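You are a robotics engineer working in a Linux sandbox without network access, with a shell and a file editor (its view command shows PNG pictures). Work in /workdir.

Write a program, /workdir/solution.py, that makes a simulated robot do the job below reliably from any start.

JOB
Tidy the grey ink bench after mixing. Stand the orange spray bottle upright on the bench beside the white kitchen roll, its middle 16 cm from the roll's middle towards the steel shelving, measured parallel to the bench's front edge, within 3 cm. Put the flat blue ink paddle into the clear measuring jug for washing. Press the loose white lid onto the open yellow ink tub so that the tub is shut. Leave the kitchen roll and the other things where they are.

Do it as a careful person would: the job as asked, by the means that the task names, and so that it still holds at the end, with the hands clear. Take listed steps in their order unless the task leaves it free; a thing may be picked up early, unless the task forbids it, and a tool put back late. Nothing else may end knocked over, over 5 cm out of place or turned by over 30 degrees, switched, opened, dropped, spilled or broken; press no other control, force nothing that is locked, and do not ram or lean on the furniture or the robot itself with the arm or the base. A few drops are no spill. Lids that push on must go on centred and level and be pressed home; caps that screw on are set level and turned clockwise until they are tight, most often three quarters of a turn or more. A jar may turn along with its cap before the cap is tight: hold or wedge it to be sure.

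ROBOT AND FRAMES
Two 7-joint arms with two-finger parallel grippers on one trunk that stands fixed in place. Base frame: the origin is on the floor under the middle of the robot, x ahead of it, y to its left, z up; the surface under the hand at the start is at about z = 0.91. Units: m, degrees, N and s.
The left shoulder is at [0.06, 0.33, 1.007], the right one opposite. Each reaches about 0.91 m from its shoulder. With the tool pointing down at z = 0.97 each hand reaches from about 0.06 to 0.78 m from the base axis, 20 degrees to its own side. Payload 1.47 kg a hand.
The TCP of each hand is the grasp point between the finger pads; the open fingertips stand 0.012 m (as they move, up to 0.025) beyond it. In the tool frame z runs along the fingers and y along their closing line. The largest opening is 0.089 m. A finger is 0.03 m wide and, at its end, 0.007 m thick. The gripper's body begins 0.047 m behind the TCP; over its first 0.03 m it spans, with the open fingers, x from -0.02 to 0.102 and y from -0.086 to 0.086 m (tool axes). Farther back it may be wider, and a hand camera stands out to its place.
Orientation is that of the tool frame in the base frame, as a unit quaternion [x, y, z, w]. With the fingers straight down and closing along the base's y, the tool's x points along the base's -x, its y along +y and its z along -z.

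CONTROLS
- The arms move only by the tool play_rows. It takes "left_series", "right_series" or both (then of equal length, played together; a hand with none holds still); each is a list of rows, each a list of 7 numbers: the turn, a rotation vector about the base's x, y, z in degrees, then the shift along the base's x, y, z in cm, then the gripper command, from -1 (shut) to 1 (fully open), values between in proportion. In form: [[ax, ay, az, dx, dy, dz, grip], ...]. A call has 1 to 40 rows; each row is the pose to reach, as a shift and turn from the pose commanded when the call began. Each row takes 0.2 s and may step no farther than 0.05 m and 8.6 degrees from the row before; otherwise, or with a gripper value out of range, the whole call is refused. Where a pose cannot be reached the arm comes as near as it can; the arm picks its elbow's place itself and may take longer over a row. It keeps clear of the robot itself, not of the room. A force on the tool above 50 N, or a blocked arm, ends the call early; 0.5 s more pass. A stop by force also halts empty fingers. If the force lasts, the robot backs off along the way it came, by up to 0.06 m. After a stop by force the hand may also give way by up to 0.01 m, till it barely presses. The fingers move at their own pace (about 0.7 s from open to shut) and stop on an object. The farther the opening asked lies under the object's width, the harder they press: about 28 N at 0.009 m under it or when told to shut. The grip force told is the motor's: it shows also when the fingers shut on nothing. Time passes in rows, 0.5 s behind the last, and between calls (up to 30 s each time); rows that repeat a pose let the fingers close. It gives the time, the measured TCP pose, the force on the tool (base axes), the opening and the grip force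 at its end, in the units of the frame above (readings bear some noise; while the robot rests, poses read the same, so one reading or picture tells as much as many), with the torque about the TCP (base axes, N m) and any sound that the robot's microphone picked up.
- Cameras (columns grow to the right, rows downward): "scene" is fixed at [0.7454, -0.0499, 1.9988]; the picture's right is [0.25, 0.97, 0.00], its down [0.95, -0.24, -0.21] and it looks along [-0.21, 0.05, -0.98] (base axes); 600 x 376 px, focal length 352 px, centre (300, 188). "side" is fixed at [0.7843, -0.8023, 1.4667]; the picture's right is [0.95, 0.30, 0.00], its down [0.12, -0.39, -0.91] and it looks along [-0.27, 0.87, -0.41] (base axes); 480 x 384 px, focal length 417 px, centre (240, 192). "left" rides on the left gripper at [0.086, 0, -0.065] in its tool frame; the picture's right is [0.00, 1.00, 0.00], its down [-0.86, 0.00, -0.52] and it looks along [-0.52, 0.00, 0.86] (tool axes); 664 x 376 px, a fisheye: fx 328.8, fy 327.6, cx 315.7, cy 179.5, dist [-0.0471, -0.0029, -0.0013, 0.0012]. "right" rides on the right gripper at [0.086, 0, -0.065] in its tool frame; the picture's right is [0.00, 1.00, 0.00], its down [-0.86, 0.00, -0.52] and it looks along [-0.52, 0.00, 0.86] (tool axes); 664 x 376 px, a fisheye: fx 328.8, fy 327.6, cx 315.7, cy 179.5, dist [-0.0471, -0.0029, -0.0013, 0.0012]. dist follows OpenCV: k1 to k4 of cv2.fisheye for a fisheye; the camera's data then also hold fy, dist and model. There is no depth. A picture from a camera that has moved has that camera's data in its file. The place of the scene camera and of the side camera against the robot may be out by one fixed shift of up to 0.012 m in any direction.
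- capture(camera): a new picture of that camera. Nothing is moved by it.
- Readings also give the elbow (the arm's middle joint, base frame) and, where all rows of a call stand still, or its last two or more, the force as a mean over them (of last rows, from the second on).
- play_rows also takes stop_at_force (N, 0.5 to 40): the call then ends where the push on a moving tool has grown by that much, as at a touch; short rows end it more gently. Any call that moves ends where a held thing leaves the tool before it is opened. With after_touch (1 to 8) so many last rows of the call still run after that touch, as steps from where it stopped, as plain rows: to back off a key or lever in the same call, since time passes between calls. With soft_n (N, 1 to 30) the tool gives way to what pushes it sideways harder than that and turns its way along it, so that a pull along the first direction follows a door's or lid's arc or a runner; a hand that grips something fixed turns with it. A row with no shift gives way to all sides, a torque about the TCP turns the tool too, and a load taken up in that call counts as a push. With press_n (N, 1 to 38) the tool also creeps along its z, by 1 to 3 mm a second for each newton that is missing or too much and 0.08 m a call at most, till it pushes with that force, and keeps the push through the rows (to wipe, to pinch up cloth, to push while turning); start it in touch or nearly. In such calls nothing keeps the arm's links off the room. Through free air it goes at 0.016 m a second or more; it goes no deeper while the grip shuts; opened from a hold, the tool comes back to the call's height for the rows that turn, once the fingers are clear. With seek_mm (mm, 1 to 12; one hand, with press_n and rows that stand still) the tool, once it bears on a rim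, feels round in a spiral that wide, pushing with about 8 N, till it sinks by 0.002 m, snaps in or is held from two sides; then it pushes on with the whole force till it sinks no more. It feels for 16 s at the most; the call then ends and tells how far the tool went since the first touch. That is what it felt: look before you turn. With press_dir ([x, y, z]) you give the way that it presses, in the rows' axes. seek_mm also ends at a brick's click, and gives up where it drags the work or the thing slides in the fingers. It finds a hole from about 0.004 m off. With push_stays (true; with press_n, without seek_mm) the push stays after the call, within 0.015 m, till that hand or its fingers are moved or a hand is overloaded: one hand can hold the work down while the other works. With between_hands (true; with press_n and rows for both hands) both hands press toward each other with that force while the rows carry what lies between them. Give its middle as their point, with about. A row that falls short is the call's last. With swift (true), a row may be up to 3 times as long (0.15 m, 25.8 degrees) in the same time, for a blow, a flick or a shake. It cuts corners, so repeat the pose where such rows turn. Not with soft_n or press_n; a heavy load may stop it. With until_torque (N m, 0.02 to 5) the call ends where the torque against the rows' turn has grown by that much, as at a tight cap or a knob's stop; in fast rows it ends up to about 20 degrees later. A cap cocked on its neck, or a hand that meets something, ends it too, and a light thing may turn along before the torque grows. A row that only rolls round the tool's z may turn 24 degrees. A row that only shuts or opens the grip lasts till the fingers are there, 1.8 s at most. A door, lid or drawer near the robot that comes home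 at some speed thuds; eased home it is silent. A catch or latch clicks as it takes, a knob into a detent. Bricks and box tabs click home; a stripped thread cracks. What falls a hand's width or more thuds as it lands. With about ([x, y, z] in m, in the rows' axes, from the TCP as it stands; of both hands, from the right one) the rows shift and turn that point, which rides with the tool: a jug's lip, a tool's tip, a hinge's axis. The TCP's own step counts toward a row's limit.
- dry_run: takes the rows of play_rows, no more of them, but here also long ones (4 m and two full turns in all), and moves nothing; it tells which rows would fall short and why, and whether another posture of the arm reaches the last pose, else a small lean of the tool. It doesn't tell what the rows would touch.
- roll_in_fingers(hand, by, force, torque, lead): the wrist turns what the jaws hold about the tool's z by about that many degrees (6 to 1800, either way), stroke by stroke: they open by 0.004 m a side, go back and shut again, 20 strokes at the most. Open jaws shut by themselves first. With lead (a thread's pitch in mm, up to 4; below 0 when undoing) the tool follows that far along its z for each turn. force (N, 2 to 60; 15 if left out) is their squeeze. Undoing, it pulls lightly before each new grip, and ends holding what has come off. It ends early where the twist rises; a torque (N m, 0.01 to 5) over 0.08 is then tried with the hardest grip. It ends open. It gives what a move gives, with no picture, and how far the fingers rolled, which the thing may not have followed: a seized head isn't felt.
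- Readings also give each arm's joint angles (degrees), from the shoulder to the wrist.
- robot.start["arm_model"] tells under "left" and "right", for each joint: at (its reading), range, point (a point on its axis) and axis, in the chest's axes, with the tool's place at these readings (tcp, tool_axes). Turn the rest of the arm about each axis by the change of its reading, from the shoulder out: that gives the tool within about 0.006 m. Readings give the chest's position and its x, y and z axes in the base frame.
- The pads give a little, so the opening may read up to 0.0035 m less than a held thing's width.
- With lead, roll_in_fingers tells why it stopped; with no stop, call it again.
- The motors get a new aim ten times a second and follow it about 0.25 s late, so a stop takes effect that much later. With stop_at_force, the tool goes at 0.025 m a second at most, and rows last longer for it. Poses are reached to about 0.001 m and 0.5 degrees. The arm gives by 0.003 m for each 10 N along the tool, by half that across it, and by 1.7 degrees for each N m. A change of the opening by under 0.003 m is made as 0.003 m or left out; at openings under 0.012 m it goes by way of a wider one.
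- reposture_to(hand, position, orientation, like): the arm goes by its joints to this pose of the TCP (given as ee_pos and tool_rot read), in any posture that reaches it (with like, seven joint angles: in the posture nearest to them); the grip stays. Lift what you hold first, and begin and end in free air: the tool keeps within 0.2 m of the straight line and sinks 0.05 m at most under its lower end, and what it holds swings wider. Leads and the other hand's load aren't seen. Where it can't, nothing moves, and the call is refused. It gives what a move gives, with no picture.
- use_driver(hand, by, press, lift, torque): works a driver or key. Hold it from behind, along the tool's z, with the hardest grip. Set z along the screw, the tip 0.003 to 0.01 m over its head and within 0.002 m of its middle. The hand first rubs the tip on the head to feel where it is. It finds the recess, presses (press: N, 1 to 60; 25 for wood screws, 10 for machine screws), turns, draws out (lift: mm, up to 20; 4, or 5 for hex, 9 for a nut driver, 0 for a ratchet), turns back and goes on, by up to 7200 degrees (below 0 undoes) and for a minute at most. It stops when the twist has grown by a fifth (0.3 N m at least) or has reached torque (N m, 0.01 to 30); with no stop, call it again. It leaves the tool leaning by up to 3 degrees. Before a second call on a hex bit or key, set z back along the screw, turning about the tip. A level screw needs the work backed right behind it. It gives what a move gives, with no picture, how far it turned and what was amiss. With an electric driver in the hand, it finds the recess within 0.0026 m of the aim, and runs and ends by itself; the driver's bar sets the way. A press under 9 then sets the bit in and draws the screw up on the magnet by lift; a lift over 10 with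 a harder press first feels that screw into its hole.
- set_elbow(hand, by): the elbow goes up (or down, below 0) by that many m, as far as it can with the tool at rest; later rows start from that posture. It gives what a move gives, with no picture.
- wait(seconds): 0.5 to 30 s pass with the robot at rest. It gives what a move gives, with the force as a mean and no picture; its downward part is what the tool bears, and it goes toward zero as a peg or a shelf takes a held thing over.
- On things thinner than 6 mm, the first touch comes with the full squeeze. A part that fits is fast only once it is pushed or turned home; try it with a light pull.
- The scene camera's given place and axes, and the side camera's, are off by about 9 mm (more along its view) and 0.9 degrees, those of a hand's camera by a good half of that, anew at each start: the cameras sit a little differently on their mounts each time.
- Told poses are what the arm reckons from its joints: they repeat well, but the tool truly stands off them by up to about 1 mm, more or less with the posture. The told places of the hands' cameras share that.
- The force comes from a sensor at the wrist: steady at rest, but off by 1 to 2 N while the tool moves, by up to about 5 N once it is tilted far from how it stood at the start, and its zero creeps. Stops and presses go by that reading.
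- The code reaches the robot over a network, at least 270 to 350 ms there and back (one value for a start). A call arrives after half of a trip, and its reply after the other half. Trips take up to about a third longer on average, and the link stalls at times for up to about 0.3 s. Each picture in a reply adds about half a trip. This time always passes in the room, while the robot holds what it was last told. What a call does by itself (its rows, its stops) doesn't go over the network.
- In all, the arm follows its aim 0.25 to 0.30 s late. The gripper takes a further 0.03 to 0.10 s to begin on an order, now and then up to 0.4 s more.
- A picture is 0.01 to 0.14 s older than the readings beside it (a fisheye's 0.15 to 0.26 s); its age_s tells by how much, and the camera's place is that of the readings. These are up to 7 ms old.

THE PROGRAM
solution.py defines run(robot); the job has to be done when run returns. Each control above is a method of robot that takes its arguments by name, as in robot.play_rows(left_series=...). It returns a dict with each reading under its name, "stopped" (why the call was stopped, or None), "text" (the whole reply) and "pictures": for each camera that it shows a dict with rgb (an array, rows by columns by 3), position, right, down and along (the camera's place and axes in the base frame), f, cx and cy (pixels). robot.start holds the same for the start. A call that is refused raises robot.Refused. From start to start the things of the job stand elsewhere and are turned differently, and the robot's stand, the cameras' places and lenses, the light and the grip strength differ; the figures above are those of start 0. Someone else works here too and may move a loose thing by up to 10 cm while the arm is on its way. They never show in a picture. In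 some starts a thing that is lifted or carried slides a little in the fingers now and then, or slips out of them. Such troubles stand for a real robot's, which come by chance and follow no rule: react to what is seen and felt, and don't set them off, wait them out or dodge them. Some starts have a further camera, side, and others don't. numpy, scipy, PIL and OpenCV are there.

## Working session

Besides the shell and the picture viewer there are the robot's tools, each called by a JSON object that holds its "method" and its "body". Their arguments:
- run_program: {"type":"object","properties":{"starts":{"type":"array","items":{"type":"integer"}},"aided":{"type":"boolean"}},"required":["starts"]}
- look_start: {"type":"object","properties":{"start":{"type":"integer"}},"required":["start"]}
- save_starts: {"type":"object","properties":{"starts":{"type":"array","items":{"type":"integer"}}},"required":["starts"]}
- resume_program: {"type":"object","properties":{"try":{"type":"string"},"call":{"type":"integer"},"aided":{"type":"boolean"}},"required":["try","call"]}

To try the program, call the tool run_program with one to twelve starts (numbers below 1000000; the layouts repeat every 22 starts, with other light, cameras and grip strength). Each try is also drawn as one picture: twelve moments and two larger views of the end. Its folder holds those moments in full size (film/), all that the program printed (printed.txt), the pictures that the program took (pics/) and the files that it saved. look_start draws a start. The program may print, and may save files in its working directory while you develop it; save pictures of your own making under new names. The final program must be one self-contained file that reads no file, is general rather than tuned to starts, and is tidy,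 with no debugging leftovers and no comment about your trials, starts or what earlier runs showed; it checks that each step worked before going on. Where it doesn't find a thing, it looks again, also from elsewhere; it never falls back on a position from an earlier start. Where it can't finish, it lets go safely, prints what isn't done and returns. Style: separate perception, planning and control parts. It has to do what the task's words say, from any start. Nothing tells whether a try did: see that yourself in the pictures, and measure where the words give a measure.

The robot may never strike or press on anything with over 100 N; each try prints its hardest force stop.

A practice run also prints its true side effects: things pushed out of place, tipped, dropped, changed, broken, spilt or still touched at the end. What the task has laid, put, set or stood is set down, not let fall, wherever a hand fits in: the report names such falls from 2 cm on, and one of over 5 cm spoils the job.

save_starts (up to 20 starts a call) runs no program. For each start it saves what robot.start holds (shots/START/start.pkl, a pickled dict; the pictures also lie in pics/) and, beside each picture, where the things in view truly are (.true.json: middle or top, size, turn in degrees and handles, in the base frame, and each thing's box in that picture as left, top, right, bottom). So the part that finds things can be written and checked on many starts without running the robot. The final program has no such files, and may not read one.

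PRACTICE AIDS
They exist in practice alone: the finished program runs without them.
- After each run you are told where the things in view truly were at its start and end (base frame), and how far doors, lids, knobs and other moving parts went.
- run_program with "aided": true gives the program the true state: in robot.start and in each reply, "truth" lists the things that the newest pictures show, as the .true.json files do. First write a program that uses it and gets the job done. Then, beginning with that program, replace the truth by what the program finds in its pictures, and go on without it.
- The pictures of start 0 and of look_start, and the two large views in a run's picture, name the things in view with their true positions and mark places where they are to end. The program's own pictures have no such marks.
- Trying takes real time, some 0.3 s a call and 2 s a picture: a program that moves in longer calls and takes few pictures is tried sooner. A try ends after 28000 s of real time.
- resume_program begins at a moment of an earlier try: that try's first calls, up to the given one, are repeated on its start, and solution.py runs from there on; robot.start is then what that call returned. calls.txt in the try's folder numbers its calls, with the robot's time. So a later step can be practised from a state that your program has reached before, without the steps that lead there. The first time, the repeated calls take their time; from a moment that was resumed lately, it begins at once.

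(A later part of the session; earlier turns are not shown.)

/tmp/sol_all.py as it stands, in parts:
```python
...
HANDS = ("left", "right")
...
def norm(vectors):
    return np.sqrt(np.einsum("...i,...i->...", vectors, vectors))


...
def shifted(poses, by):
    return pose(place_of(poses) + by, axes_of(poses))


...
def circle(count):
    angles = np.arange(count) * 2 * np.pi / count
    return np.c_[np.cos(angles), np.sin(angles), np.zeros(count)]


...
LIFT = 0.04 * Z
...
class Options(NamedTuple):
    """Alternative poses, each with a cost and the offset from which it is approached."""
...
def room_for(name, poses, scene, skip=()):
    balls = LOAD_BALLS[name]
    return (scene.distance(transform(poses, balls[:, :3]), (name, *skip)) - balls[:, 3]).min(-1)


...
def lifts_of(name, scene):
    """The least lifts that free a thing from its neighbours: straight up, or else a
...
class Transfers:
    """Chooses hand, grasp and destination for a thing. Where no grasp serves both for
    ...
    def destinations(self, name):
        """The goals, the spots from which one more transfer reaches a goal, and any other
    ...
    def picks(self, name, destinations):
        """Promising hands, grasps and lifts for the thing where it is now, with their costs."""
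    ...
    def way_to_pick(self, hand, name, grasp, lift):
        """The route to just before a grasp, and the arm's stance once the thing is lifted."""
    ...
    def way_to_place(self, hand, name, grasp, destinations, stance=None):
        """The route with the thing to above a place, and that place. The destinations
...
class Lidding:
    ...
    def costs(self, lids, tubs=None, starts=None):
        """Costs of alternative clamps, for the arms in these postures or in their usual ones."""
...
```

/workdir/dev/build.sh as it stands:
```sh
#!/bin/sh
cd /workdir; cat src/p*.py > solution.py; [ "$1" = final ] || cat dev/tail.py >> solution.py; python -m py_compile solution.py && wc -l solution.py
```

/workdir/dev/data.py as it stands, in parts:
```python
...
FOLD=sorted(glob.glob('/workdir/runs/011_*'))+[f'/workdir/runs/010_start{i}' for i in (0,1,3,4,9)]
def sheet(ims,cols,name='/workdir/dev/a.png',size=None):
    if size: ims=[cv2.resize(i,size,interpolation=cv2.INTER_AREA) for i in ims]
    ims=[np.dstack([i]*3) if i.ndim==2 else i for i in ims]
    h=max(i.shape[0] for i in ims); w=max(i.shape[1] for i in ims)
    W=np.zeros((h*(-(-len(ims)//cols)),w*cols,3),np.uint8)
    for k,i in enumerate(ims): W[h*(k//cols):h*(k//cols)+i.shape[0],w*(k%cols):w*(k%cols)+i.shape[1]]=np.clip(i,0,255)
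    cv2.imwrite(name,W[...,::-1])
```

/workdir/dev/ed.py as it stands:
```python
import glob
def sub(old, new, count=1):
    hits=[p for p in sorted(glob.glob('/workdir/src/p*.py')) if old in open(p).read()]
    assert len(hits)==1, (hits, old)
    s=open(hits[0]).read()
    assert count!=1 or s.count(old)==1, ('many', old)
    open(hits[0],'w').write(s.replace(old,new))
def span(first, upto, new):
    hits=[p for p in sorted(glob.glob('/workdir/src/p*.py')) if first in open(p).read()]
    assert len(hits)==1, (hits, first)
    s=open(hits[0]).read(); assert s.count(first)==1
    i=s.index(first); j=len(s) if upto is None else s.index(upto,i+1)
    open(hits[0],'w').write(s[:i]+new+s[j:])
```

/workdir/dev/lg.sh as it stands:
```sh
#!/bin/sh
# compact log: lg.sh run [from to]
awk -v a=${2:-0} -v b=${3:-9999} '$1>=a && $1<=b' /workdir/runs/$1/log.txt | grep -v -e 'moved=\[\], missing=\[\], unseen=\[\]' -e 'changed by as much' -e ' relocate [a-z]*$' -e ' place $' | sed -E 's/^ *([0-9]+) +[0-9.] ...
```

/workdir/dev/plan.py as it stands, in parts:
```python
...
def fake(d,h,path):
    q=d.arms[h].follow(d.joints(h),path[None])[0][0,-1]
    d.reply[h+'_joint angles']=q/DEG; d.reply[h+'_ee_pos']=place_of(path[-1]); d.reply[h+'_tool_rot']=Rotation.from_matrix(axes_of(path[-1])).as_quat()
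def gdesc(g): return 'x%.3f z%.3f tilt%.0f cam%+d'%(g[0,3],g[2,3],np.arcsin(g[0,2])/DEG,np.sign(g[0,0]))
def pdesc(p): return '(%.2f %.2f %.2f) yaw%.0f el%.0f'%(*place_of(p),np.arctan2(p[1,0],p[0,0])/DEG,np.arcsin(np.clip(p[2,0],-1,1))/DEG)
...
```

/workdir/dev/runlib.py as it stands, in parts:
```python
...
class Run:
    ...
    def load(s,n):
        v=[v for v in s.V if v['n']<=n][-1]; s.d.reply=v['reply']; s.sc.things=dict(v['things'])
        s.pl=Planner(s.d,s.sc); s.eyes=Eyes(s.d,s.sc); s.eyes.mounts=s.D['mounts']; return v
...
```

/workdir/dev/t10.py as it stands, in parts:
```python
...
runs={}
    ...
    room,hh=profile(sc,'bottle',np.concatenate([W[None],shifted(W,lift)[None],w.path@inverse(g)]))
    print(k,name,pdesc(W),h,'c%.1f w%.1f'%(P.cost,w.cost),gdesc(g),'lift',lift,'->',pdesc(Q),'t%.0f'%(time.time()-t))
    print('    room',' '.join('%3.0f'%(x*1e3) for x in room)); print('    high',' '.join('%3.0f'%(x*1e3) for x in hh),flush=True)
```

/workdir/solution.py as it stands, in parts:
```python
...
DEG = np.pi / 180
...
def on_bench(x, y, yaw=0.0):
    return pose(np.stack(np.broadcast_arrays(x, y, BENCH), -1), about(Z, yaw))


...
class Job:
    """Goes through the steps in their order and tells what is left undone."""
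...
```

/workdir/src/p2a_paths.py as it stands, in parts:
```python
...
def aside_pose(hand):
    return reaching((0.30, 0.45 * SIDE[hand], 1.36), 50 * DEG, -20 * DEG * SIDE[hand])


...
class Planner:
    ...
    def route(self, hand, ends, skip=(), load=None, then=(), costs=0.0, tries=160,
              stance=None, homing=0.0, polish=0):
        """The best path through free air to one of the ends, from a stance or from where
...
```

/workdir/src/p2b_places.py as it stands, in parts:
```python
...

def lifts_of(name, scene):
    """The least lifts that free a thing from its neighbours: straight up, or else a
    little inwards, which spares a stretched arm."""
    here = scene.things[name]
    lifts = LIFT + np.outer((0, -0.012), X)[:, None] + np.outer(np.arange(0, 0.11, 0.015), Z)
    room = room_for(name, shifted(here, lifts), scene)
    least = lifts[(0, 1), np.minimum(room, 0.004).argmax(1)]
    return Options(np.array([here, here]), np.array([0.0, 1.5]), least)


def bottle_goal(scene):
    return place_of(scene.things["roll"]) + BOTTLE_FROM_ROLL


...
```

```bash
cd /workdir; cat > /tmp/e4.py <<'EOF'
import sys; sys.path.insert(0,'/workdir/dev')
from ed import *
span('def lifts_of(name, scene):','def bottle_goal','''def lifts_of(name, scene):
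    """The least lifts that free a thing from its neighbours, straight up or a little to a
    side; those that lead away from the neighbours are the cheaper."""
    here, sides = scene.things[name], np.vstack([0 * X, 0.014 * circle(6)])
    lifts = LIFT + sides[:, None] + np.outer(np.arange(0, 0.11, 0.015), Z)
    room = room_for(name, shifted(here, lifts), scene)
    lifts = lifts[np.arange(len(sides)), np.minimum(room, 0.004).argmax(1)]
    nearness = expit(-room_for(name, shifted(here, sides), scene) / 0.01)
    return Options(np.tile(here, (len(sides), 1, 1)), 30 * norm(lifts) + 3 * nearness, lifts)


''')
EOF
python /tmp/e4.py; cd dev; sed -i "s/'lift',lift,/'lift',(lift*1e3).round().astype(int),/" t10.py; export OMP_NUM_THREADS=1; python t10.py 0 > /tmp/a0 2>&1 & python t10.py 1 > /tmp/a1 2>&1; wait; cat /tmp/a0 /tmp/a1 | cut -c1-140 | awk '/room|high/{print substr($0,1,72); next}{print}' | paste - - - | sed 's/  */ /g'
```

```text
0 029_start44 (0.72 -0.02 0.94) yaw15 el-5 right c29.8 w25.2 x0.085 z0.000 tilt35 cam+1 lift [-14 0 40] -> (0.46 0.23 0.94) yaw-9 el-5 t1	 room -4 10 13 16 17 14 10 18 14 22 26 36 43 44 52 59	 high -7 33 36 38 41 44 45 46 46 47 47 47 47 47 46 44
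2 029_start46 (0.66 0.22 0.94) yaw2 el-5 left c32.3 w28.3 x0.085 z0.003 tilt20 cam+1 lift [ 0 0 40] -> (0.71 0.13 0.94) yaw-102 el-5 t15	 room 8 8 8 10 10 12 13 14 16 19 21 24 27 30 33 35	 high -7 33 36 39 41 43 44 44 43 42 39 36 32 28 25 22
4 029_start48 (0.64 0.06 0.94) yaw-5 el33 left c43.7 w15.5 x0.085 z-0.005 tilt-25 cam-1 lift [-7 12 40] -> (0.52 0.26 0.91) yaw-105 el90 t18	 room -20 -10 3 16 22 31 40 51 61 3 1 8 59 42 45 53	 high 2 42 49 57 64 71 76 79 83 99 119 83 66 76 87 57
6 031_start50 (0.66 0.13 0.94) yaw1 el-5 left c30.7 w26.1 x0.085 z0.000 tilt25 cam+1 lift [ 0 0 40] -> (0.34 0.56 0.94) yaw-53 el-5 t15	 room 9 9 7 4 -0 6 18 34 51 57 63 58 53 51 51 52	 high -7 33 41 49 58 64 68 70 70 68 64 59 52 45 38 31
8 031_start52 (0.66 0.14 0.94) yaw1 el-5 left c37.9 w33.5 x0.085 z0.000 tilt20 cam+1 lift [ 0 0 40] -> (0.56 -0.04 0.94) yaw-55 el-5 t15	 room 8 8 8 7 8 5 1 -3 -7 -16 -46 -49 -40 -35 -9 9	 high -7 33 50 64 75 87 98 109 118 126 132 136 137 135 130 124
10 031_start54 (0.71 -0.03 0.94) yaw-9 el-5 left c49.5 w53.1 x0.073 z-0.002 tilt35 cam+1 lift [-7 12 40] -> (0.46 0.36 0.94) yaw-73 el-5 t47	 room -2 1 4 8 7 4 15 23 36 44 45 40 31 25 27 31	 high -7 33 38 42 46 48 50 51 51 51 50 50 49 47 46 45
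12 027_start12 (0.71 0.15 0.94) yaw1 el-5 left c32.0 w26.6 x0.085 z0.003 tilt20 cam+1 lift [ 0 0 40] -> (0.40 0.50 0.94) yaw-51 el-5 t12	 room 9 9 7 3 -1 0 6 20 39 54 60 56 42 35 35 41	 high -7 33 38 43 49 54 59 63 66 65 59 51 44 36 30 25
14 028_start14 drag	16 031_start60 (0.76 0.12 0.94) yaw2 el-5 left c31.6 w24.7 x0.085 z0.000 tilt35 cam+1 lift [ 0 0 40] -> (0.62 0.38 0.94) yaw-40 el-5 t11	 room 9 9 8 8 7 9 21 27 31 37 44 52 61 71 61 54
 high -7 33 32 30 28 26 24 22 20 20 20 20 22 24 26 28	18 028_start18 (0.76 0.11 0.94) yaw1 el-5 left c37.6 w29.2 x0.085 z0.000 tilt35 cam+1 lift [ 0 0 40] -> (0.51 0.52 0.94) yaw-74 el-5 t11	 room 10 10 10 8 6 2 3 8 14 26 39 33 23 21 31 38
 high -7 33 39 45 51 55 57 60 62 63 60 55 48 41 34 28	20 029_start20 (0.71 0.11 0.94) yaw1 el-5 left c27.7 w23.4 x0.085 z0.003 tilt25 cam+1 lift [ 0 0 40] -> (0.46 0.52 0.94) yaw-73 el-5 t12	 room 9 9 9 9 7 13 21 28 37 50 69 67 52 51 53 44
 high -7 33 35 38 41 43 46 49 52 43 33 25 20 18 21 26	1 029_start45 (0.76 0.14 0.94) yaw1 el-5 left c36.9 w28.5 x0.085 z0.003 tilt30 cam+1 lift [-7 12 40] -> (0.45 0.50 0.94) yaw-55 el-5 t14	 room 10 4 0 -2 2 13 24 40 53 53 50 45 31 21 7 9
 high -7 33 41 49 58 64 68 71 72 71 69 65 61 56 51 47	3 029_start47 (0.71 0.13 0.94) yaw1 el-5 left c29.6 w23.9 x0.085 z0.000 tilt25 cam+1 lift [ 0 0 40] -> (0.47 0.41 0.94) yaw-33 el-5 t14	 room 9 9 6 2 1 3 15 25 41 55 63 65 53 54 59 57
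 high -7 33 33 33 32 31 30 28 27 26 26 26 27 28 30 31	5 029_start49 (0.66 0.17 0.94) yaw1 el-5 left c35.8 w29.6 x0.085 z0.003 tilt10 cam+1 lift [ 0 0 40] -> (0.33 0.58 0.94) yaw-60 el-5 t15	 room 8 8 1 -5 -13 -4 2 18 34 47 47 40 35 35 40 41
 high -7 33 41 50 60 70 81 89 91 90 86 80 73 64 55 47	7 031_start51 (0.66 0.03 0.94) yaw1 el-5 right c31.5 w26.2 x0.085 z0.000 tilt25 cam+1 lift [ 0 0 40] -> (0.65 -0.34 0.94) yaw99 el-5 t15	 room 9 9 5 3 2 -1 -4 -9 -13 7 27 32 26 28 32 29
 high -7 33 36 40 43 46 49 51 54 57 60 63 66 69 70 70	9 031_start53 (0.76 0.08 0.94) yaw1 el-5 left c44.4 w35.3 x0.085 z0.000 tilt35 cam+1 lift [-7 12 40] -> (0.59 0.26 0.94) yaw-19 el-5 t10	 room 9 4 4 4 4 5 2 -4 4 11 15 29 36 40 49 44
 high -7 33 33 33 33 33 32 31 30 29 28 28 27 27 28 28	11 031_start55 (0.71 0.08 0.94) yaw2 el-5 left c29.8 w24.9 x0.085 z0.003 tilt25 cam+1 lift [ 0 0 40] -> (0.47 0.29 0.94) yaw14 el-5 t13	 room 8 8 6 3 16 31 42 55 52 59 53 54 56 56 52 48
 high -7 33 32 30 28 26 23 21 19 18 17 17 17 18 20 22	13 027_start13 (0.71 0.10 0.94) yaw1 el-5 left c29.6 w25.0 x0.085 z0.003 tilt25 cam+1 lift [ 0 0 40] -> (0.68 0.21 0.94) yaw73 el-5 t11	 room 9 9 9 8 8 7 8 17 25 33 43 45 51 57 55 56
 high -7 33 35 37 40 43 45 47 50 52 54 56 59 60 62 63	15 027_start15 (0.71 0.18 0.94) yaw1 el-5 left c29.3 w25.3 x0.085 z0.003 tilt25 cam+1 lift [ 0 0 40] -> (0.41 0.48 0.94) yaw-32 el-5 t12	 room 8 8 9 9 7 6 19 27 45 52 53 53 58 51 52 53
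 high -7 33 32 31 29 26 24 21 18 16 13 12 11 11 11 13	17 028_start17 (0.66 0.14 0.94) yaw1 el-5 left c27.0 w23.5 x0.085 z0.003 tilt15 cam+1 lift [ 0 0 40] -> (0.56 0.38 0.94) yaw-37 el-5 t14	 room 9 9 9 9 10 7 16 25 31 39 47 57 67 65 58 53
 high -7 33 33 34 34 33 33 32 31 31 30 30 31 32 32 33	19 028_start19 (0.72 0.24 0.94) yaw20 el-5 left c37.6 w28.7 x0.085 z-0.003 tilt30 cam-1 lift [-14 0 40] -> (0.46 -0.17 0.94) yaw13 el-5 t	 room 0 14 22 32 44 53 58 62 52 27 -1 -29 -32 -32 -30 -9
 high -7 33 31 30 29 28 28 29 31 34 37 41 45 49 52 54	21 031_start43 (0.66 0.22 0.94) yaw1 el-5 left c28.5 w24.6 x0.085 z0.000 tilt10 cam+1 lift [ 0 0 40] -> (0.79 0.31 0.94) yaw161 el-5 t14	 room 8 8 6 3 1 2 7 17 31 47 56 60 66 63 60 55
 high -7 33 43 51 57 63 71 78 73 65 56 46 38 32 30 30		
```

```bash
cd /workdir/dev; cat > t13.py <<'EOF'
from t10 import *
for k in map(int,sys.argv[1:]):
    name,n=runs[k]; r=Run(name); r.load(n); r.sc.things=dict([v for v in r.V if v['n']>n][0]['things']); sc,d,pl=r.sc,r.d,r.pl
    for h in HANDS: fake(d,h,pl.route(h,aside_pose(h),homing=1).path)
    print(k,{a:pdesc(b) for a,b in sc.things.items()})
    tr=Transfers(pl); dest=tr.destinations('bottle'); L=lifts_of('bottle',sc); print((L.rises*1e3).round().tolist(),L.costs.round(1))
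    for hand,grasp,lift,cost in tr.picks('bottle',dest)[:12]:
        o='%s %s %s c%.1f'%(hand,gdesc(grasp),(lift*1e3).round(),cost)
        try:
            way,lifted=tr.way_to_pick(hand,'bottle',grasp,lift); o+=' pick %.1f'%way.cost
            w,Q=tr.way_to_place(hand,'bottle',grasp,dest,lifted); o+=' place %.1f %s'%(w.cost,pdesc(Q))
        except Setback as e: o+=' '+str(e)
        print('  ',o)
EOF
export OMP_NUM_THREADS=1; python t13.py 10 > /tmp/a0 2>&1 & python t13.py 4 > /tmp/a1 2>&1; wait; cat /tmp/a0 /tmp/a1
```

```text
10 {'bottle': '(0.71 -0.03 0.94) yaw-9 el-5', 'paddle': '(0.37 0.25 0.92) yaw-77 el0', 'brush': '(0.66 -0.06 0.91) yaw86 el0', 'tub': '(0.47 -0.11 0.91) yaw0 el0', 'roll': '(0.63 0.30 0.91) yaw0 el0', 'lid': '(0.50 0.02 0.91) yaw0 el0', 'jug': '(0.81 -0.19 0.91) yaw60 el0'}
[[0.0, 0.0, 145.0], [14.0, 0.0, 40.0], [7.0, 12.0, 40.0], [-7.0, 12.0, 40.0], [-14.0, 0.0, 145.0], [-7.0, -12.0, 145.0], [7.0, -12.0, 145.0]] [5.5 3.2 2.7 2.7 6.2 5.5 5.8]
   left x0.085 z0.000 tilt35 cam+1 [-7. 12. 40.] c5.0 pick 2.2 place 58.0 (0.44 0.37 0.94) yaw-59 el-5
   right x0.085 z0.000 tilt35 cam+1 [-7. 12. 40.] c4.6 pick 2.0 there is nowhere to put the bottle as it is held
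   left x0.085 z-0.005 tilt40 cam+1 [-7. 12. 40.] c8.6 pick 3.8 place 62.6 (0.44 0.37 0.94) yaw-59 el-5
   right x0.085 z-0.005 tilt40 cam+1 [-7. 12. 40.] c8.4 pick 3.8 there is nowhere to put the bottle as it is held
   right x0.085 z-0.005 tilt35 cam+1 [-7. 12. 40.] c7.2 pick 1.7 there is nowhere to put the bottle as it is held
   left x0.073 z-0.002 tilt35 cam+1 [-7. 12. 40.] c13.5 pick 4.8 place 31.2 (0.44 0.46 0.94) yaw-78 el-5
   right x0.073 z-0.002 tilt35 cam+1 [-7. 12. 40.] c13.3 pick 4.8 there is nowhere to put the bottle as it is held
   right x0.073 z-0.002 tilt30 cam+1 [-7. 12. 40.] c11.7 pick 1.9 there is nowhere to put the bottle as it is held
   right x0.085 z0.003 tilt30 cam+1 [-7. 12. 40.] c4.6 pick 2.7 there is nowhere to put the bottle as it is held
   right x0.085 z0.000 tilt30 cam+1 [-7. 12. 40.] c4.6 pick 2.7 there is nowhere to put the bottle as it is held
   right x0.085 z-0.005 tilt30 cam+1 [-7. 12. 40.] c7.5 pick 2.8 there is nowhere to put the bottle as it is held
4 {'bottle': '(0.64 0.06 0.94) yaw-5 el33', 'paddle': '(0.29 0.13 0.92) yaw90 el0', 'brush': '(0.55 0.04 0.91) yaw91 el0', 'tub': '(0.41 -0.12 0.91) yaw0 el0', 'roll': '(0.53 0.40 0.91) yaw0 el0', 'lid': '(0.40 0.12 0.91) yaw0 el0', 'jug': '(0.74 -0.03 0.91) yaw-156 el0'}
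[[0.0, 0.0, 100.0], [14.0, 0.0, 85.0], [7.0, 12.0, 40.0], [-7.0, 12.0, 40.0], [-14.0, 0.0, 100.0], [-7.0, -12.0, 115.0], [7.0, -12.0, 115.0]] [5.5 5.1 3.7 3.8 5.5 6.  6.1]
   left x0.085 z-0.005 tilt-25 cam-1 [-7. 12. 40.] c13.8 pick 13.1 place 16.9 (0.52 0.26 0.91) yaw-105 el90
   left x0.085 z-0.005 tilt30 cam+1 [-7. 12. 40.] c12.0 pick 9.7 place 34.8 (0.33 0.56 0.94) yaw-91 el-5
   left x0.085 z-0.005 tilt25 cam+1 [-7. 12. 40.] c12.3 pick 10.9 place 33.6 (0.28 0.52 0.94) yaw-53 el-5
   left x0.085 z-0.005 tilt20 cam+1 [-7. 12. 40.] c13.0 pick 12.6 place 34.1 (0.30 0.56 0.94) yaw-64 el-5
   left x0.073 z-0.002 tilt-5 cam+1 [-7. 12. 40.] c13.7 pick 4.5 place 28.2 (0.71 0.36 0.94) yaw-108 el-5
   left x0.073 z-0.002 tilt0 cam+1 [-7. 12. 40.] c13.6 pick 4.4 place 30.1 (0.77 0.31 0.94) yaw-127 el-5
   left x0.073 z-0.002 tilt-10 cam+1 [-7. 12. 40.] c13.7 pick 4.9 place 26.8 (0.71 0.35 0.94) yaw-111 el-5
   left x0.073 z-0.002 tilt0 cam-1 [ 7. 12. 40.] c14.0 pick 5.4 place 31.5 (0.28 0.52 0.94) yaw-53 el-5
   left x0.073 z-0.002 tilt-15 cam+1 [-7. 12. 40.] c13.7 pick 4.6 place 25.8 (0.71 0.36 0.94) yaw-108 el-5
   left x0.085 z-0.005 tilt15 cam+1 [-7. 12. 40.] c13.7 pick 15.0 place 39.3 (0.37 0.32 0.94) yaw108 el-5
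   left x0.073 z-0.002 tilt5 cam+1 [-7. 12. 40.] c13.7 pick 5.1 place 34.9 (0.28 0.52 0.94) yaw-53 el-5
   left x0.073 z-0.002 tilt30 cam+1 [ 7. 12. 40.] c13.7 pick 5.2 place 37.2 (0.28 0.52 0.94) yaw-53 el-5
```

```bash
cd /workdir/dev; ls x*.py; tail -n 30 $(ls -t x*.py | head -1); grep -n "pick paddle\|END\|clamp" ../runs/031_start50/log.txt | head; tail -3 ../runs/031_start50/calls.txt
```

```text
x1.py
x2.py
x3.py
    np.set_printoptions(precision=4, suppress=True, linewidth=200)
    d=Driver(robot); d.asked={h:CLAMP_OPENING for h in HANDS}
    sc=Scene(); eyes=Eyes(d,sc); eyes.mounts={k:np.array(v) for k,v in MOUNTS.items()}
    def truth():
        r=robot.capture(camera='left'); T={t['name']:t for t in r['truth']}
        return T['yellow ink tub lid'],T['yellow ink tub']
    def show(tag):
        l,t=truth(); c=d.clamped()[0]
        print(tag,'tilt',l['tilt'],'lid-tub',((np.array(l['centre'])-t['centre'])*1e3).round(),'tub',t['centre'][:2],t['tilt'],'sq%.1f'%d.squeeze(),'Fz %.1f %.1f'%(d.force('left')[2],d.force('right')[2]))
        return np.array(l['centre']),np.array(t['centre'])
    d.reply=robot.wait(seconds=0.5)
    d.span=d.clamped()[1]-0.0025
    l,t=show('start'); A=axes_of(d.clamped()[0])
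    sc.carried='lid'
    def tilted(tub,az,along,depth,tilt):
        T=pose(axes=about(Z,az))
        edge=tub@T@pose((TUB_RADIUS+along,0,TUB_HEIGHT-depth),about(Y,tilt))
        return edge@pose(-TUB_RADIUS*X)@inverse(T)
    for k,(lat,tl) in enumerate(((0,5),(0,5),(1,5),(1,5),(-1,5),(-1,5),(2,5),(2,5),(-2,5),(-2,5),(2,8),(2,8),(-2,8),(-2,8))):
        az=(180 if k%2 else 0)*DEG
        l,t=truth(); tub=on_bench(*t['centre'][:2])@pose(axes=A)@pose((0,lat*1e-3,0))
        d.carry(tilted(tub,az,0.004,-0.004,tl*DEG),0.3); hang=d.borne(); log=[]
        for depth in (0.002,0.0035):
            d.carry(tilted(tub,az,0.004,depth,tl*DEG),0.05); log.append(d.borne()-hang)
            if log[-1]>1.5: break
        d.carry(tilted(tub,az,-0.004,depth,tl*DEG),0.03); log.append(d.borne()-hang)
        for tilt in (2,0):
            d.carry(tilted(tub,az,-0.005,0.0035,tilt*DEG),0.05); log.append(d.borne()-hang)
        show('%s %s %d %s'%(lat,tl,az/DEG,np.round(log,1)))
        d.carry(at_height(d.clamped()[0],TUB_HEIGHT+0.012),0.2)
88:173  470.2  pick paddle
107:210  561.0  clamp -> (0.449 0.180 0.910) yaw90 el0 (0.371 -0.089 0.910) yaw60 el0 [1.3s]
142:279  707.0  END {'paddle': '(0.574 -0.150 1.018) yaw101 el-57', 'roll': '(0.592 0.466 0.910) yaw0 el0', 'lid': '(0.366 -0.097 1.012) yaw60 el-0', 'bottle': '(0.588 0.307 0.910) yaw-75 el90'} cpu 159
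277 709.9 s capture
278 710.4 s capture
279 710.8 s capture
```

```bash
cd /workdir; dev/build.sh; cat >> solution.py <<'EOF'
_run=run
_init=Job.__init__
def _i2(self,robot):
    _init(self,robot); e=self.worker.eyes; e.cameras=('scene','right','left','side'); e.fixed=('scene','side')
    self.worker.scene.brush_home=on_bench(.609,.10,89*DEG)
Job.__init__=_i2
run=_run
EOF
python - <<'EOF'
import json,glob
import pickle
D=pickle.load(open('/workdir/runs/031_start50/dev.pkl','rb')); print(D['views'][0]['truth']['brush'])
EOF
sed -n 168,175p runs/031_start50/calls.txt
```

```text
2485 solution.py
168 464.3 s capture
169 470.2 s play_rows
170 470.5 s capture
171 470.9 s capture
172 471.4 s capture
173 471.9 s capture
174 489.5 s play_rows
175 494.8 s play_rowsTraceback (most recent call last):
  File "<stdin>", line 3, in <module>
KeyError: 'brush'
```

{"method": "resume_program", "body": {"try": "031_start50", "call": 172, "aided": true}}

```text
start 50: the program ran to its end; ended at 877 s after 167 calls; force stops 0; side effects: none; picture: runs/032_start50/film.png
truly, at the start (base frame, m): small spray bottle middle [0.767, 0.121, 0.932], turned 91.0 degrees; ink bench worktop top [0.588, 0.05, 0.91], turned -90.0 degrees; blue ink paddle middle [0.335, 0.191, 0.916], turned 90.0 degrees; measuring jug middle [0.569, -0.103, 0.982], turned 97.0 degrees; yellow ink tub middle [0.371, -0.089, 0.964], turned 86.0 degrees; yellow ink tub lid middle [0.45, 0.181, 0.915], turned 90.0 degrees; kitchen roll middle [0.593, 0.467, 1.025], turned 90.0 degrees
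truly, at the end (base frame, m): small spray bottle middle [0.597, 0.309, 1.022], turned -164.0 degrees; ink bench worktop top [0.588, 0.05, 0.91], turned -90.0 degrees; blue ink paddle middle [0.595, -0.11, 1.021], turned -163.0 degrees; measuring jug middle [0.569, -0.103, 0.982], turned 97.0 degrees; yellow ink tub middle [0.368, -0.097, 0.964], turned 86.0 degrees; mixing cup middle [0.4, -0.5, 0.955], turned 90.0 degrees; small spray bottle trigger middle [0.627, 0.318, 1.09], turned to -0.0 degrees (shut 0.0, open 20.0); kitchen roll middle [0.593, 0.467, 1.025], turned 90.0 degrees
truly, parts that move: small spray bottle trigger turns from 0 (shut) to 20 (open) degrees: -0 at the start, -0 to -0 on the way, -0 at the end; top ink bench drawer slides from 0 (shut) to 475 (open) mm: 0 at the start, 0 to 0 on the way, 0 at the end; second ink bench drawer slides from 0 (shut) to 475 (open) mm: 0 at the start, 0 to 0 on the way, 0 at the end; kitchen scale tare button slides from 0 (shut) to 2 (open) mm: -0 at the start, -0 to -0 on the way, -0 at the end; left ink bench cupboard door turns from 0 (shut) to 94 (open) degrees: 0 at the start, 0 to 0 on the way, 0 at the end
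The bench is tidy.
```

```bash
cd /workdir; W=190 dev/lg.sh 032_start50 0 75 | grep -v -e ' carry '; python - <<'EOF'
import pickle
for r in('031_start50','032_start50'):
    D=pickle.load(open('/workdir/runs/%s/dev.pkl'%r,'rb')); b=[v['truth']['brush'] for v in D['views'] if 'brush' in v['truth']]; print(r,b[0],b[-1])
EOF
```

```text
0 tour 
20 find bottle err[-2.4,-1.7,0.5] paddle err[-0.3,-1.7,-0.5] brush err[-0.3,-1.5,-0.5] tub err[0.7,-1.0,-0.5] roll err[-1.1,-1.8,0.0] lid err[-0.1,-1.8,-0.2] jug err[-0.1,0.4,0.0] 
20 pick brush
20  plan left c6.8 (.002 .000 .084) tilt-15.0 cam-1 
26  m brush True 0.97 (.475 .039 .910) yaw180 el0 err[-0.1,-1.7,-0.5] 
28  m brush True 0.99 (.475 .039 .910) yaw-180 el0 err[-0.6,-1.6,-0.5] 
30  m brush True 0.95 (.475 .039 .910) yaw-180 el0 err[-0.6,-1.9,-0.5] 
31  grip left .0256 
35  seen brush (.002 -.001 .084) tilt-15.5 cam-1 was (.002 -.001 .084) tilt-15.3 cam-1 cert 0.96 err[-0.3,-0.9,-0.1] w.0256 tt 0 
40  seen brush (.001 -.000 .085) tilt-13.9 cam-1 was (.002 -.001 .084) tilt-15.5 cam-1 cert 1.0 err[-1.6,0.3,-0.7] w.0256 tt 1 
40  lower (.609 .112 .910) yaw89 el0
43   touch True dz 1.7 F[0.5 0.  0.5] [11,19,7,90,12,67,-77] 
52  m brush True 0.99 (.609 .108 .910) yaw90 el0 err[-1.0,-1.4,-0.5] 
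57 pick paddle
57  plan right c11.9 (-.102 -.000 .024) tilt10.0 cam+1 
63  m paddle True 0.99 (.335 .190 .915) yaw91 el0 err[-0.0,-1.2,-0.5] 
65  m paddle True 1.0 (.336 .191 .915) yaw90 el0 err[0.7,-0.1,-0.5] 
67  m paddle True 1.0 (.336 .192 .915) yaw90 el0 err[0.5,0.6,-0.5] 
68  grip right .0220 
72  seen paddle (-.100 .001 .026) tilt10.8 cam+1 was (-.104 -.001 .023) tilt10.4 cam+1 cert 0.96 err[1.0,-2.8,-3.5] w.0220 tt 0 
031_start50 (array([0.609, 0.097, 0.952]), 89.0, 0, 7) (array([0.476, 0.041, 0.952]), -180.0, 0, 270)
032_start50 (array([0.476, 0.041, 0.952]), -180.0, 0, 7) (array([0.61 , 0.109, 0.952]), 90.0, 0, 158)
```

View /workdir/runs/032_start50/film.png

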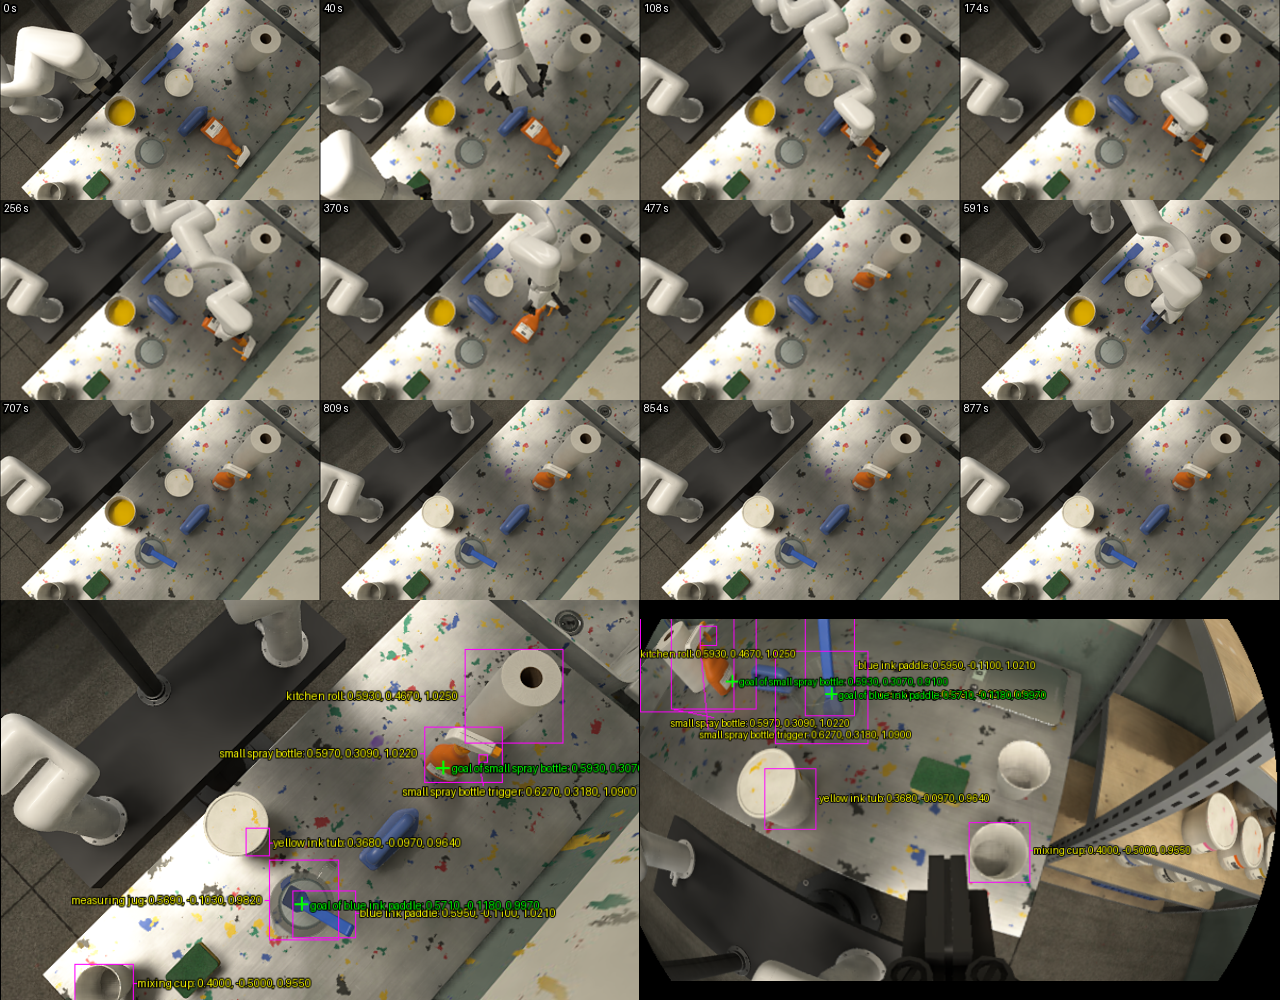

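```bash
cd /workdir; dev/build.sh; python dev/unused.py; awk 'length>100{print FILENAME": "FNR}' src/p*.py
```

```text
2485 solution.py
once: []
undefined: set()
```

{"method": "run_program", "body": {"starts": [76,70,75,66,63,74,58,72], "aided": true}}

```text
start 76: the program ran to its end; ended at 1596 s after 650 calls; force stops 0; side effects: spray was dropped, not set down; small spray bottle was let fall 8 cm into its place; picture: runs/033_start76/film.png
truly, at the start (base frame, m): small spray bottle middle [0.816, -0.053, 0.932], turned 81.0 degrees; ink bench worktop top [0.638, 0.05, 0.91], turned -90.0 degrees; blue ink paddle middle [0.373, 0.245, 0.916], turned -77.0 degrees; measuring jug middle [0.82, -0.182, 0.982], turned 60.0 degrees; yellow ink tub middle [0.47, -0.11, 0.964], turned 90.0 degrees; yellow ink tub lid middle [0.5, 0.02, 0.915], turned 90.0 degrees
truly, at the end (base frame, m): small spray bottle middle [0.639, 0.14, 1.022], turned 91.0 degrees; ink bench worktop top [0.638, 0.05, 0.91], turned -90.0 degrees; blue ink paddle middle [0.837, -0.202, 1.021], turned 163.0 degrees; measuring jug middle [0.82, -0.182, 0.982], turned 60.0 degrees; yellow ink tub middle [0.47, -0.116, 0.964], turned 91.0 degrees; mixing cup middle [0.45, -0.5, 0.955], turned 90.0 degrees
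truly, parts that move: kitchen scale tare button slides from 0 (shut) to 2 (open) mm: -0 at the start, -0 to -0 on the way, -0 at the end; small spray bottle trigger turns from 0 (shut) to 20 (open) degrees: -0 at the start, -0 to -0 on the way, -0 at the end; top ink bench drawer slides from 0 (shut) to 475 (open) mm: 0 at the start, 0 to 0 on the way, 0 at the end; second ink bench drawer slides from 0 (shut) to 475 (open) mm: 0 at the start, 0 to 0 on the way, 0 at the end; third ink bench drawer slides from 0 (shut) to 475 (open) mm: 0 at the start, 0 to 0 on the way, 0 at the end; left ink bench cupboard door turns from 0 (shut) to 94 (open) degrees: 0 at the start, 0 to 0 on the way, 0 at the end
Setback: there is nowhere to put the bottle as it is held.
Setback: the bottle has slipped out of the fingers.
Setback: the roll is not where it was.
Setback: the fingers did not close on the bottle as they should.
Setback: the fingers did not close on the bottle as they should.
Setback: the fingers did not close on the bottle as they should.
Setback: the fingers did not close on the bottle as they should.
Setback: the fingers did not close on the bottle as they should.
Setback: the fingers did not close on the bottle as they should.
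Setback: the fingers did not close on the bottle as they should.
Setback: the fingers did not close on the bottle as they should.
Setback: the fingers did not close on the bottle as they should.
Setback: the fingers did not close on the bottle as they should.
Setback: the fingers did not close on the bottle as they should.
The bench is tidy.

start 70: the program ran to its end; ended at 1035 s after 413 calls; force stops 0; side effects: none; picture: runs/033_start70/film.png
truly, at the start (base frame, m): small spray bottle middle [0.726, 0.045, 1.003], turned 56.0 degrees; ink bench worktop top [0.538, 0.05, 0.91], turned -90.0 degrees; blue ink paddle middle [0.285, 0.131, 0.916], turned 90.0 degrees; measuring jug middle [0.73, -0.032, 0.982], turned -156.0 degrees; yellow ink tub middle [0.413, -0.124, 0.964], turned -25.0 degrees; yellow ink tub lid middle [0.4, 0.121, 0.915], turned 90.0 degrees; kitchen roll middle [0.528, 0.404, 1.025], turned 90.0 degrees; scrubbing brush middle [0.554, 0.037, 0.952], turned 92.0 degrees
truly, at the end (base frame, m): small spray bottle middle [0.567, 0.263, 1.022], turned 105.0 degrees; ink bench worktop top [0.538, 0.05, 0.91], turned -90.0 degrees; blue ink paddle middle [0.717, -0.022, 1.02], turned -14.0 degrees; measuring jug middle [0.73, -0.034, 0.982], turned -156.0 degrees; yellow ink tub middle [0.409, -0.131, 0.964], turned -25.0 degrees; mixing cup middle [0.35, -0.5, 0.955], turned 90.0 degrees; kitchen roll middle [0.565, 0.426, 1.025], turned 96.0 degrees; small spray bottle trigger middle [0.575, 0.234, 1.09], turned to -0.0 degrees (shut 0.0, open 20.0)
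truly, parts that move: small spray bottle trigger turns from 0 (shut) to 20 (open) degrees: -0 at the start, -0 to -0 on the way, -0 at the end; kitchen scale tare button slides from 0 (shut) to 2 (open) mm: -0 at the start, -0 to -0 on the way, -0 at the end; top ink bench drawer slides from 0 (shut) to 475 (open) mm: 0 at the start, 0 to 0 on the way, 0 at the end; second ink bench drawer slides from 0 (shut) to 475 (open) mm: 0 at the start, 0 to 0 on the way, 0 at the end
Setback: the bottle has shifted in the fingers.
Setback: the bottle has shifted in the fingers.
Setback: a move was cut short: stopped in row 26 (left hand): the held thing left the tool; the commanded pose is now the measured one.
Setback: the bottle has slipped out of the fingers.
Setback: the bottle has slipped out of the fingers.
Setback: the roll is not where it was.
Setback: the paddle has shifted in the fingers.
Setback: the paddle has slipped out of the fingers.
The bench is tidy.

start 75: the program ran to its end; ended at 685 s after 277 calls; force stops 0; side effects: none; picture: runs/033_start75/film.png
truly, at the start (base frame, m): small spray bottle middle [0.867, 0.077, 0.932], turned 91.0 degrees; ink bench worktop top [0.688, 0.05, 0.91], turned -90.0 degrees; blue ink paddle middle [0.52, 0.365, 0.916], turned -81.0 degrees; measuring jug middle [0.709, -0.194, 0.982], turned -42.0 degrees; yellow ink tub middle [0.482, -0.14, 0.964], turned -16.0 degrees; yellow ink tub lid middle [0.55, 0.137, 0.915], turned 90.0 degrees
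truly, at the end (base frame, m): small spray bottle middle [0.678, 0.246, 1.022], turned 91.0 degrees; ink bench worktop top [0.688, 0.05, 0.91], turned -90.0 degrees; blue ink paddle middle [0.719, -0.172, 1.021], turned -150.0 degrees; measuring jug middle [0.709, -0.194, 0.982], turned -42.0 degrees; yellow ink tub middle [0.479, -0.147, 0.964], turned -15.0 degrees
truly, parts that move: small spray bottle trigger turns from 0 (shut) to 20 (open) degrees: -0 at the start, -0 to -0 on the way, -0 at the end; top ink bench drawer slides from 0 (shut) to 475 (open) mm: 0 at the start, 0 to 0 on the way, 0 at the end; kitchen scale tare button slides from 0 (shut) to 2 (open) mm: -0 at the start, -0 to -0 on the way, -0 at the end; left ink bench cupboard door turns from 0 (shut) to 94 (open) degrees: 0 at the start, 0 to 0 on the way, 0 at the end; second ink bench drawer slides from 0 (shut) to 475 (open) mm: 0 at the start, 0 to 0 on the way, 0 at the end
Setback: the bottle has slipped out of the fingers.
The bench is tidy.

start 66: the program ran to its end; ended at 619 s after 245 calls; force stops 0; side effects: none; picture: runs/033_start66/film.png
truly, at the start (base frame, m): small spray bottle middle [0.826, -0.002, 0.932], turned 105.0 degrees; ink bench worktop top [0.638, 0.05, 0.91], turned -90.0 degrees; blue ink paddle middle [0.363, 0.08, 0.916], turned 90.0 degrees; measuring jug middle [0.717, -0.242, 0.982], turned 179.0 degrees; yellow ink tub middle [0.391, -0.145, 0.964], turned -159.0 degrees; yellow ink tub lid middle [0.478, 0.07, 0.915], turned 90.0 degrees; scrubbing brush middle [0.637, -0.014, 0.952], turned 89.0 degrees; sponge middle [0.55, -0.37, 0.926]; kitchen roll middle [0.652, 0.391, 1.025], turned 90.0 degrees
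truly, at the end (base frame, m): small spray bottle middle [0.656, 0.223, 1.022], turned 88.0 degrees; ink bench worktop top [0.638, 0.05, 0.91], turned -90.0 degrees; blue ink paddle middle [0.76, -0.243, 1.019], turned -178.0 degrees; measuring jug middle [0.717, -0.242, 0.982], turned 179.0 degrees; yellow ink tub middle [0.389, -0.151, 0.964], turned -156.0 degrees; mixing cup middle [0.45, -0.5, 0.955], turned 90.0 degrees
truly, parts that move: kitchen scale tare button slides from 0 (shut) to 2 (open) mm: -0 at the start, -0 to -0 on the way, -0 at the end; small spray bottle trigger turns from 0 (shut) to 20 (open) degrees: -0 at the start, -0 to -0 on the way, -0 at the end; top ink bench drawer slides from 0 (shut) to 475 (open) mm: 0 at the start, 0 to 0 on the way, 0 at the end; second ink bench drawer slides from 0 (shut) to 475 (open) mm: 0 at the start, 0 to 0 on the way, 0 at the end; left ink bench cupboard door turns from 0 (shut) to 94 (open) degrees: 0 at the start, 0 to 0 on the way, 0 at the end
The bench is tidy.

start 63: the program ran to its end; ended at 523 s after 211 calls; force stops 0; side effects: none; picture: runs/033_start63/film.png
truly, at the start (base frame, m): small spray bottle middle [0.823, 0.282, 0.933], turned -70.0 degrees; ink bench worktop top [0.638, 0.0, 0.91], turned -90.0 degrees; blue ink paddle middle [0.472, 0.397, 0.916], turned 58.0 degrees; measuring jug middle [0.81, 0.016, 0.982], turned -96.0 degrees; yellow ink tub middle [0.389, -0.007, 0.964], turned 25.0 degrees; yellow ink tub lid middle [0.416, 0.197, 0.915], turned 82.0 degrees; scrubbing brush middle [0.565, 0.093, 0.952], turned 128.0 degrees; kitchen roll middle [0.646, 0.413, 1.025], turned 90.0 degrees
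truly, at the end (base frame, m): small spray bottle middle [0.65, 0.255, 1.022], turned -78.0 degrees; ink bench worktop top [0.638, 0.0, 0.91], turned -90.0 degrees; blue ink paddle middle [0.795, 0.01, 1.02], turned 49.0 degrees; measuring jug middle [0.81, 0.016, 0.982], turned -97.0 degrees; yellow ink tub middle [0.39, -0.014, 0.964], turned 23.0 degrees; mixing cup middle [0.45, -0.55, 0.955], turned 90.0 degrees
truly, parts that move: kitchen scale tare button slides from 0 (shut) to 2 (open) mm: -0 at the start, -0 to -0 on the way, -0 at the end; small spray bottle trigger turns from 0 (shut) to 20 (open) degrees: -0 at the start, -0 to -0 on the way, -0 at the end; top ink bench drawer slides from 0 (shut) to 475 (open) mm: 0 at the start, 0 to 0 on the way, 0 at the end; second ink bench drawer slides from 0 (shut) to 475 (open) mm: 0 at the start, 0 to 0 on the way, 0 at the end
The bench is tidy.

start 74: the program ran to its end; ended at 723 s after 284 calls; force stops 0; side effects: none; picture: runs/033_start74/film.png
truly, at the start (base frame, m): small spray bottle middle [0.767, 0.135, 0.932], turned 91.0 degrees; ink bench worktop top [0.588, 0.05, 0.91], turned -90.0 degrees; blue ink paddle middle [0.334, 0.265, 0.916], turned 83.0 degrees; measuring jug middle [0.818, -0.021, 0.982], turned -34.0 degrees; yellow ink tub middle [0.356, -0.02, 0.964], turned 56.0 degrees; yellow ink tub lid middle [0.45, 0.195, 0.915], turned 90.0 degrees; scrubbing brush middle [0.609, 0.112, 0.952], turned 89.0 degrees; kitchen roll middle [0.6, 0.44, 1.025], turned 90.0 degrees; sponge middle [0.5, -0.37, 0.926]
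truly, at the end (base frame, m): small spray bottle middle [0.598, 0.274, 1.022], turned 105.0 degrees; ink bench worktop top [0.588, 0.05, 0.91], turned -90.0 degrees; blue ink paddle middle [0.778, -0.011, 1.019], turned 1.0 degrees; measuring jug middle [0.818, -0.021, 0.982], turned -34.0 degrees; yellow ink tub middle [0.357, -0.026, 0.964], turned 56.0 degrees; mixing cup middle [0.4, -0.5, 0.955], turned 90.0 degrees
truly, parts that move: kitchen scale tare button slides from 0 (shut) to 2 (open) mm: -0 at the start, -0 to -0 on the way, -0 at the end; small spray bottle trigger turns from 0 (shut) to 20 (open) degrees: -0 at the start, -0 to -0 on the way, -0 at the end; top ink bench drawer slides from 0 (shut) to 475 (open) mm: 0 at the start, 0 to 0 on the way, 0 at the end
Setback: the bottle has slipped out of the fingers.
Setback: the bottle has slipped out of the fingers.
The bench is tidy.

start 58: the program ran to its end; ended at 637 s after 246 calls; force stops 0; side effects: none; picture: runs/033_start58/film.png
truly, at the start (base frame, m): small spray bottle middle [0.79, 0.165, 0.932], turned 159.0 degrees; ink bench worktop top [0.588, 0.05, 0.91], turned -90.0 degrees; blue ink paddle middle [0.386, 0.438, 0.916], turned 96.0 degrees; measuring jug middle [0.837, 0.051, 0.982], turned 105.0 degrees; yellow ink tub middle [0.336, -0.056, 0.964], turned -107.0 degrees; yellow ink tub lid middle [0.45, 0.194, 0.915], turned 90.0 degrees; kitchen roll middle [0.574, 0.436, 1.025], turned 90.0 degrees
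truly, at the end (base frame, m): small spray bottle middle [0.576, 0.271, 1.022], turned 92.0 degrees; ink bench worktop top [0.588, 0.05, 0.91], turned -90.0 degrees; blue ink paddle middle [0.816, 0.024, 1.02], turned 27.0 degrees; measuring jug middle [0.837, 0.051, 0.982], turned 105.0 degrees; yellow ink tub middle [0.336, -0.062, 0.964], turned -108.0 degrees; mixing cup middle [0.4, -0.5, 0.955], turned 90.0 degrees; kitchen roll middle [0.574, 0.436, 1.025], turned 90.0 degrees; small spray bottle trigger middle [0.577, 0.241, 1.09], turned to -0.0 degrees (shut 0.0, open 20.0)
truly, parts that move: kitchen scale tare button slides from 0 (shut) to 2 (open) mm: -0 at the start, -0 to -0 on the way, -0 at the end; small spray bottle trigger turns from 0 (shut) to 20 (open) degrees: -0 at the start, -0 to -0 on the way, -0 at the end
The bench is tidy.

start 72: the program ran to its end; ended at 682 s after 280 calls; force stops 0; side effects: none; picture: runs/033_start72/film.png
truly, at the start (base frame, m): small spray bottle middle [0.767, 0.121, 0.932], turned 91.0 degrees; ink bench worktop top [0.588, 0.05, 0.91], turned -90.0 degrees; blue ink paddle middle [0.335, 0.191, 0.916], turned 90.0 degrees; measuring jug middle [0.569, -0.103, 0.982], turned 97.0 degrees; yellow ink tub middle [0.371, -0.089, 0.964], turned 86.0 degrees; yellow ink tub lid middle [0.45, 0.181, 0.915], turned 90.0 degrees; scrubbing brush middle [0.609, 0.098, 0.952], turned 89.0 degrees; sponge middle [0.5, -0.37, 0.926]; kitchen roll middle [0.593, 0.467, 1.025], turned 90.0 degrees
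truly, at the end (base frame, m): small spray bottle middle [0.6, 0.306, 1.022], turned 154.0 degrees; ink bench worktop top [0.588, 0.05, 0.91], turned -90.0 degrees; blue ink paddle middle [0.595, -0.11, 1.021], turned -162.0 degrees; measuring jug middle [0.569, -0.103, 0.982], turned 97.0 degrees; yellow ink tub middle [0.365, -0.097, 0.964], turned 85.0 degrees; mixing cup middle [0.4, -0.5, 0.955], turned 90.0 degrees; kitchen roll middle [0.593, 0.467, 1.025], turned 90.0 degrees
truly, parts that move: kitchen scale tare button slides from 0 (shut) to 2 (open) mm: -0 at the start, -0 to -0 on the way, -0 at the end; small spray bottle trigger turns from 0 (shut) to 20 (open) degrees: -0 at the start, -0 to -0 on the way, -0 at the end; left ink bench cupboard door turns from 0 (shut) to 94 (open) degrees: 0 at the start, 0 to 0 on the way, 0 at the end
Setback: the bottle has slipped out of the fingers.
The bench is tidy.
```

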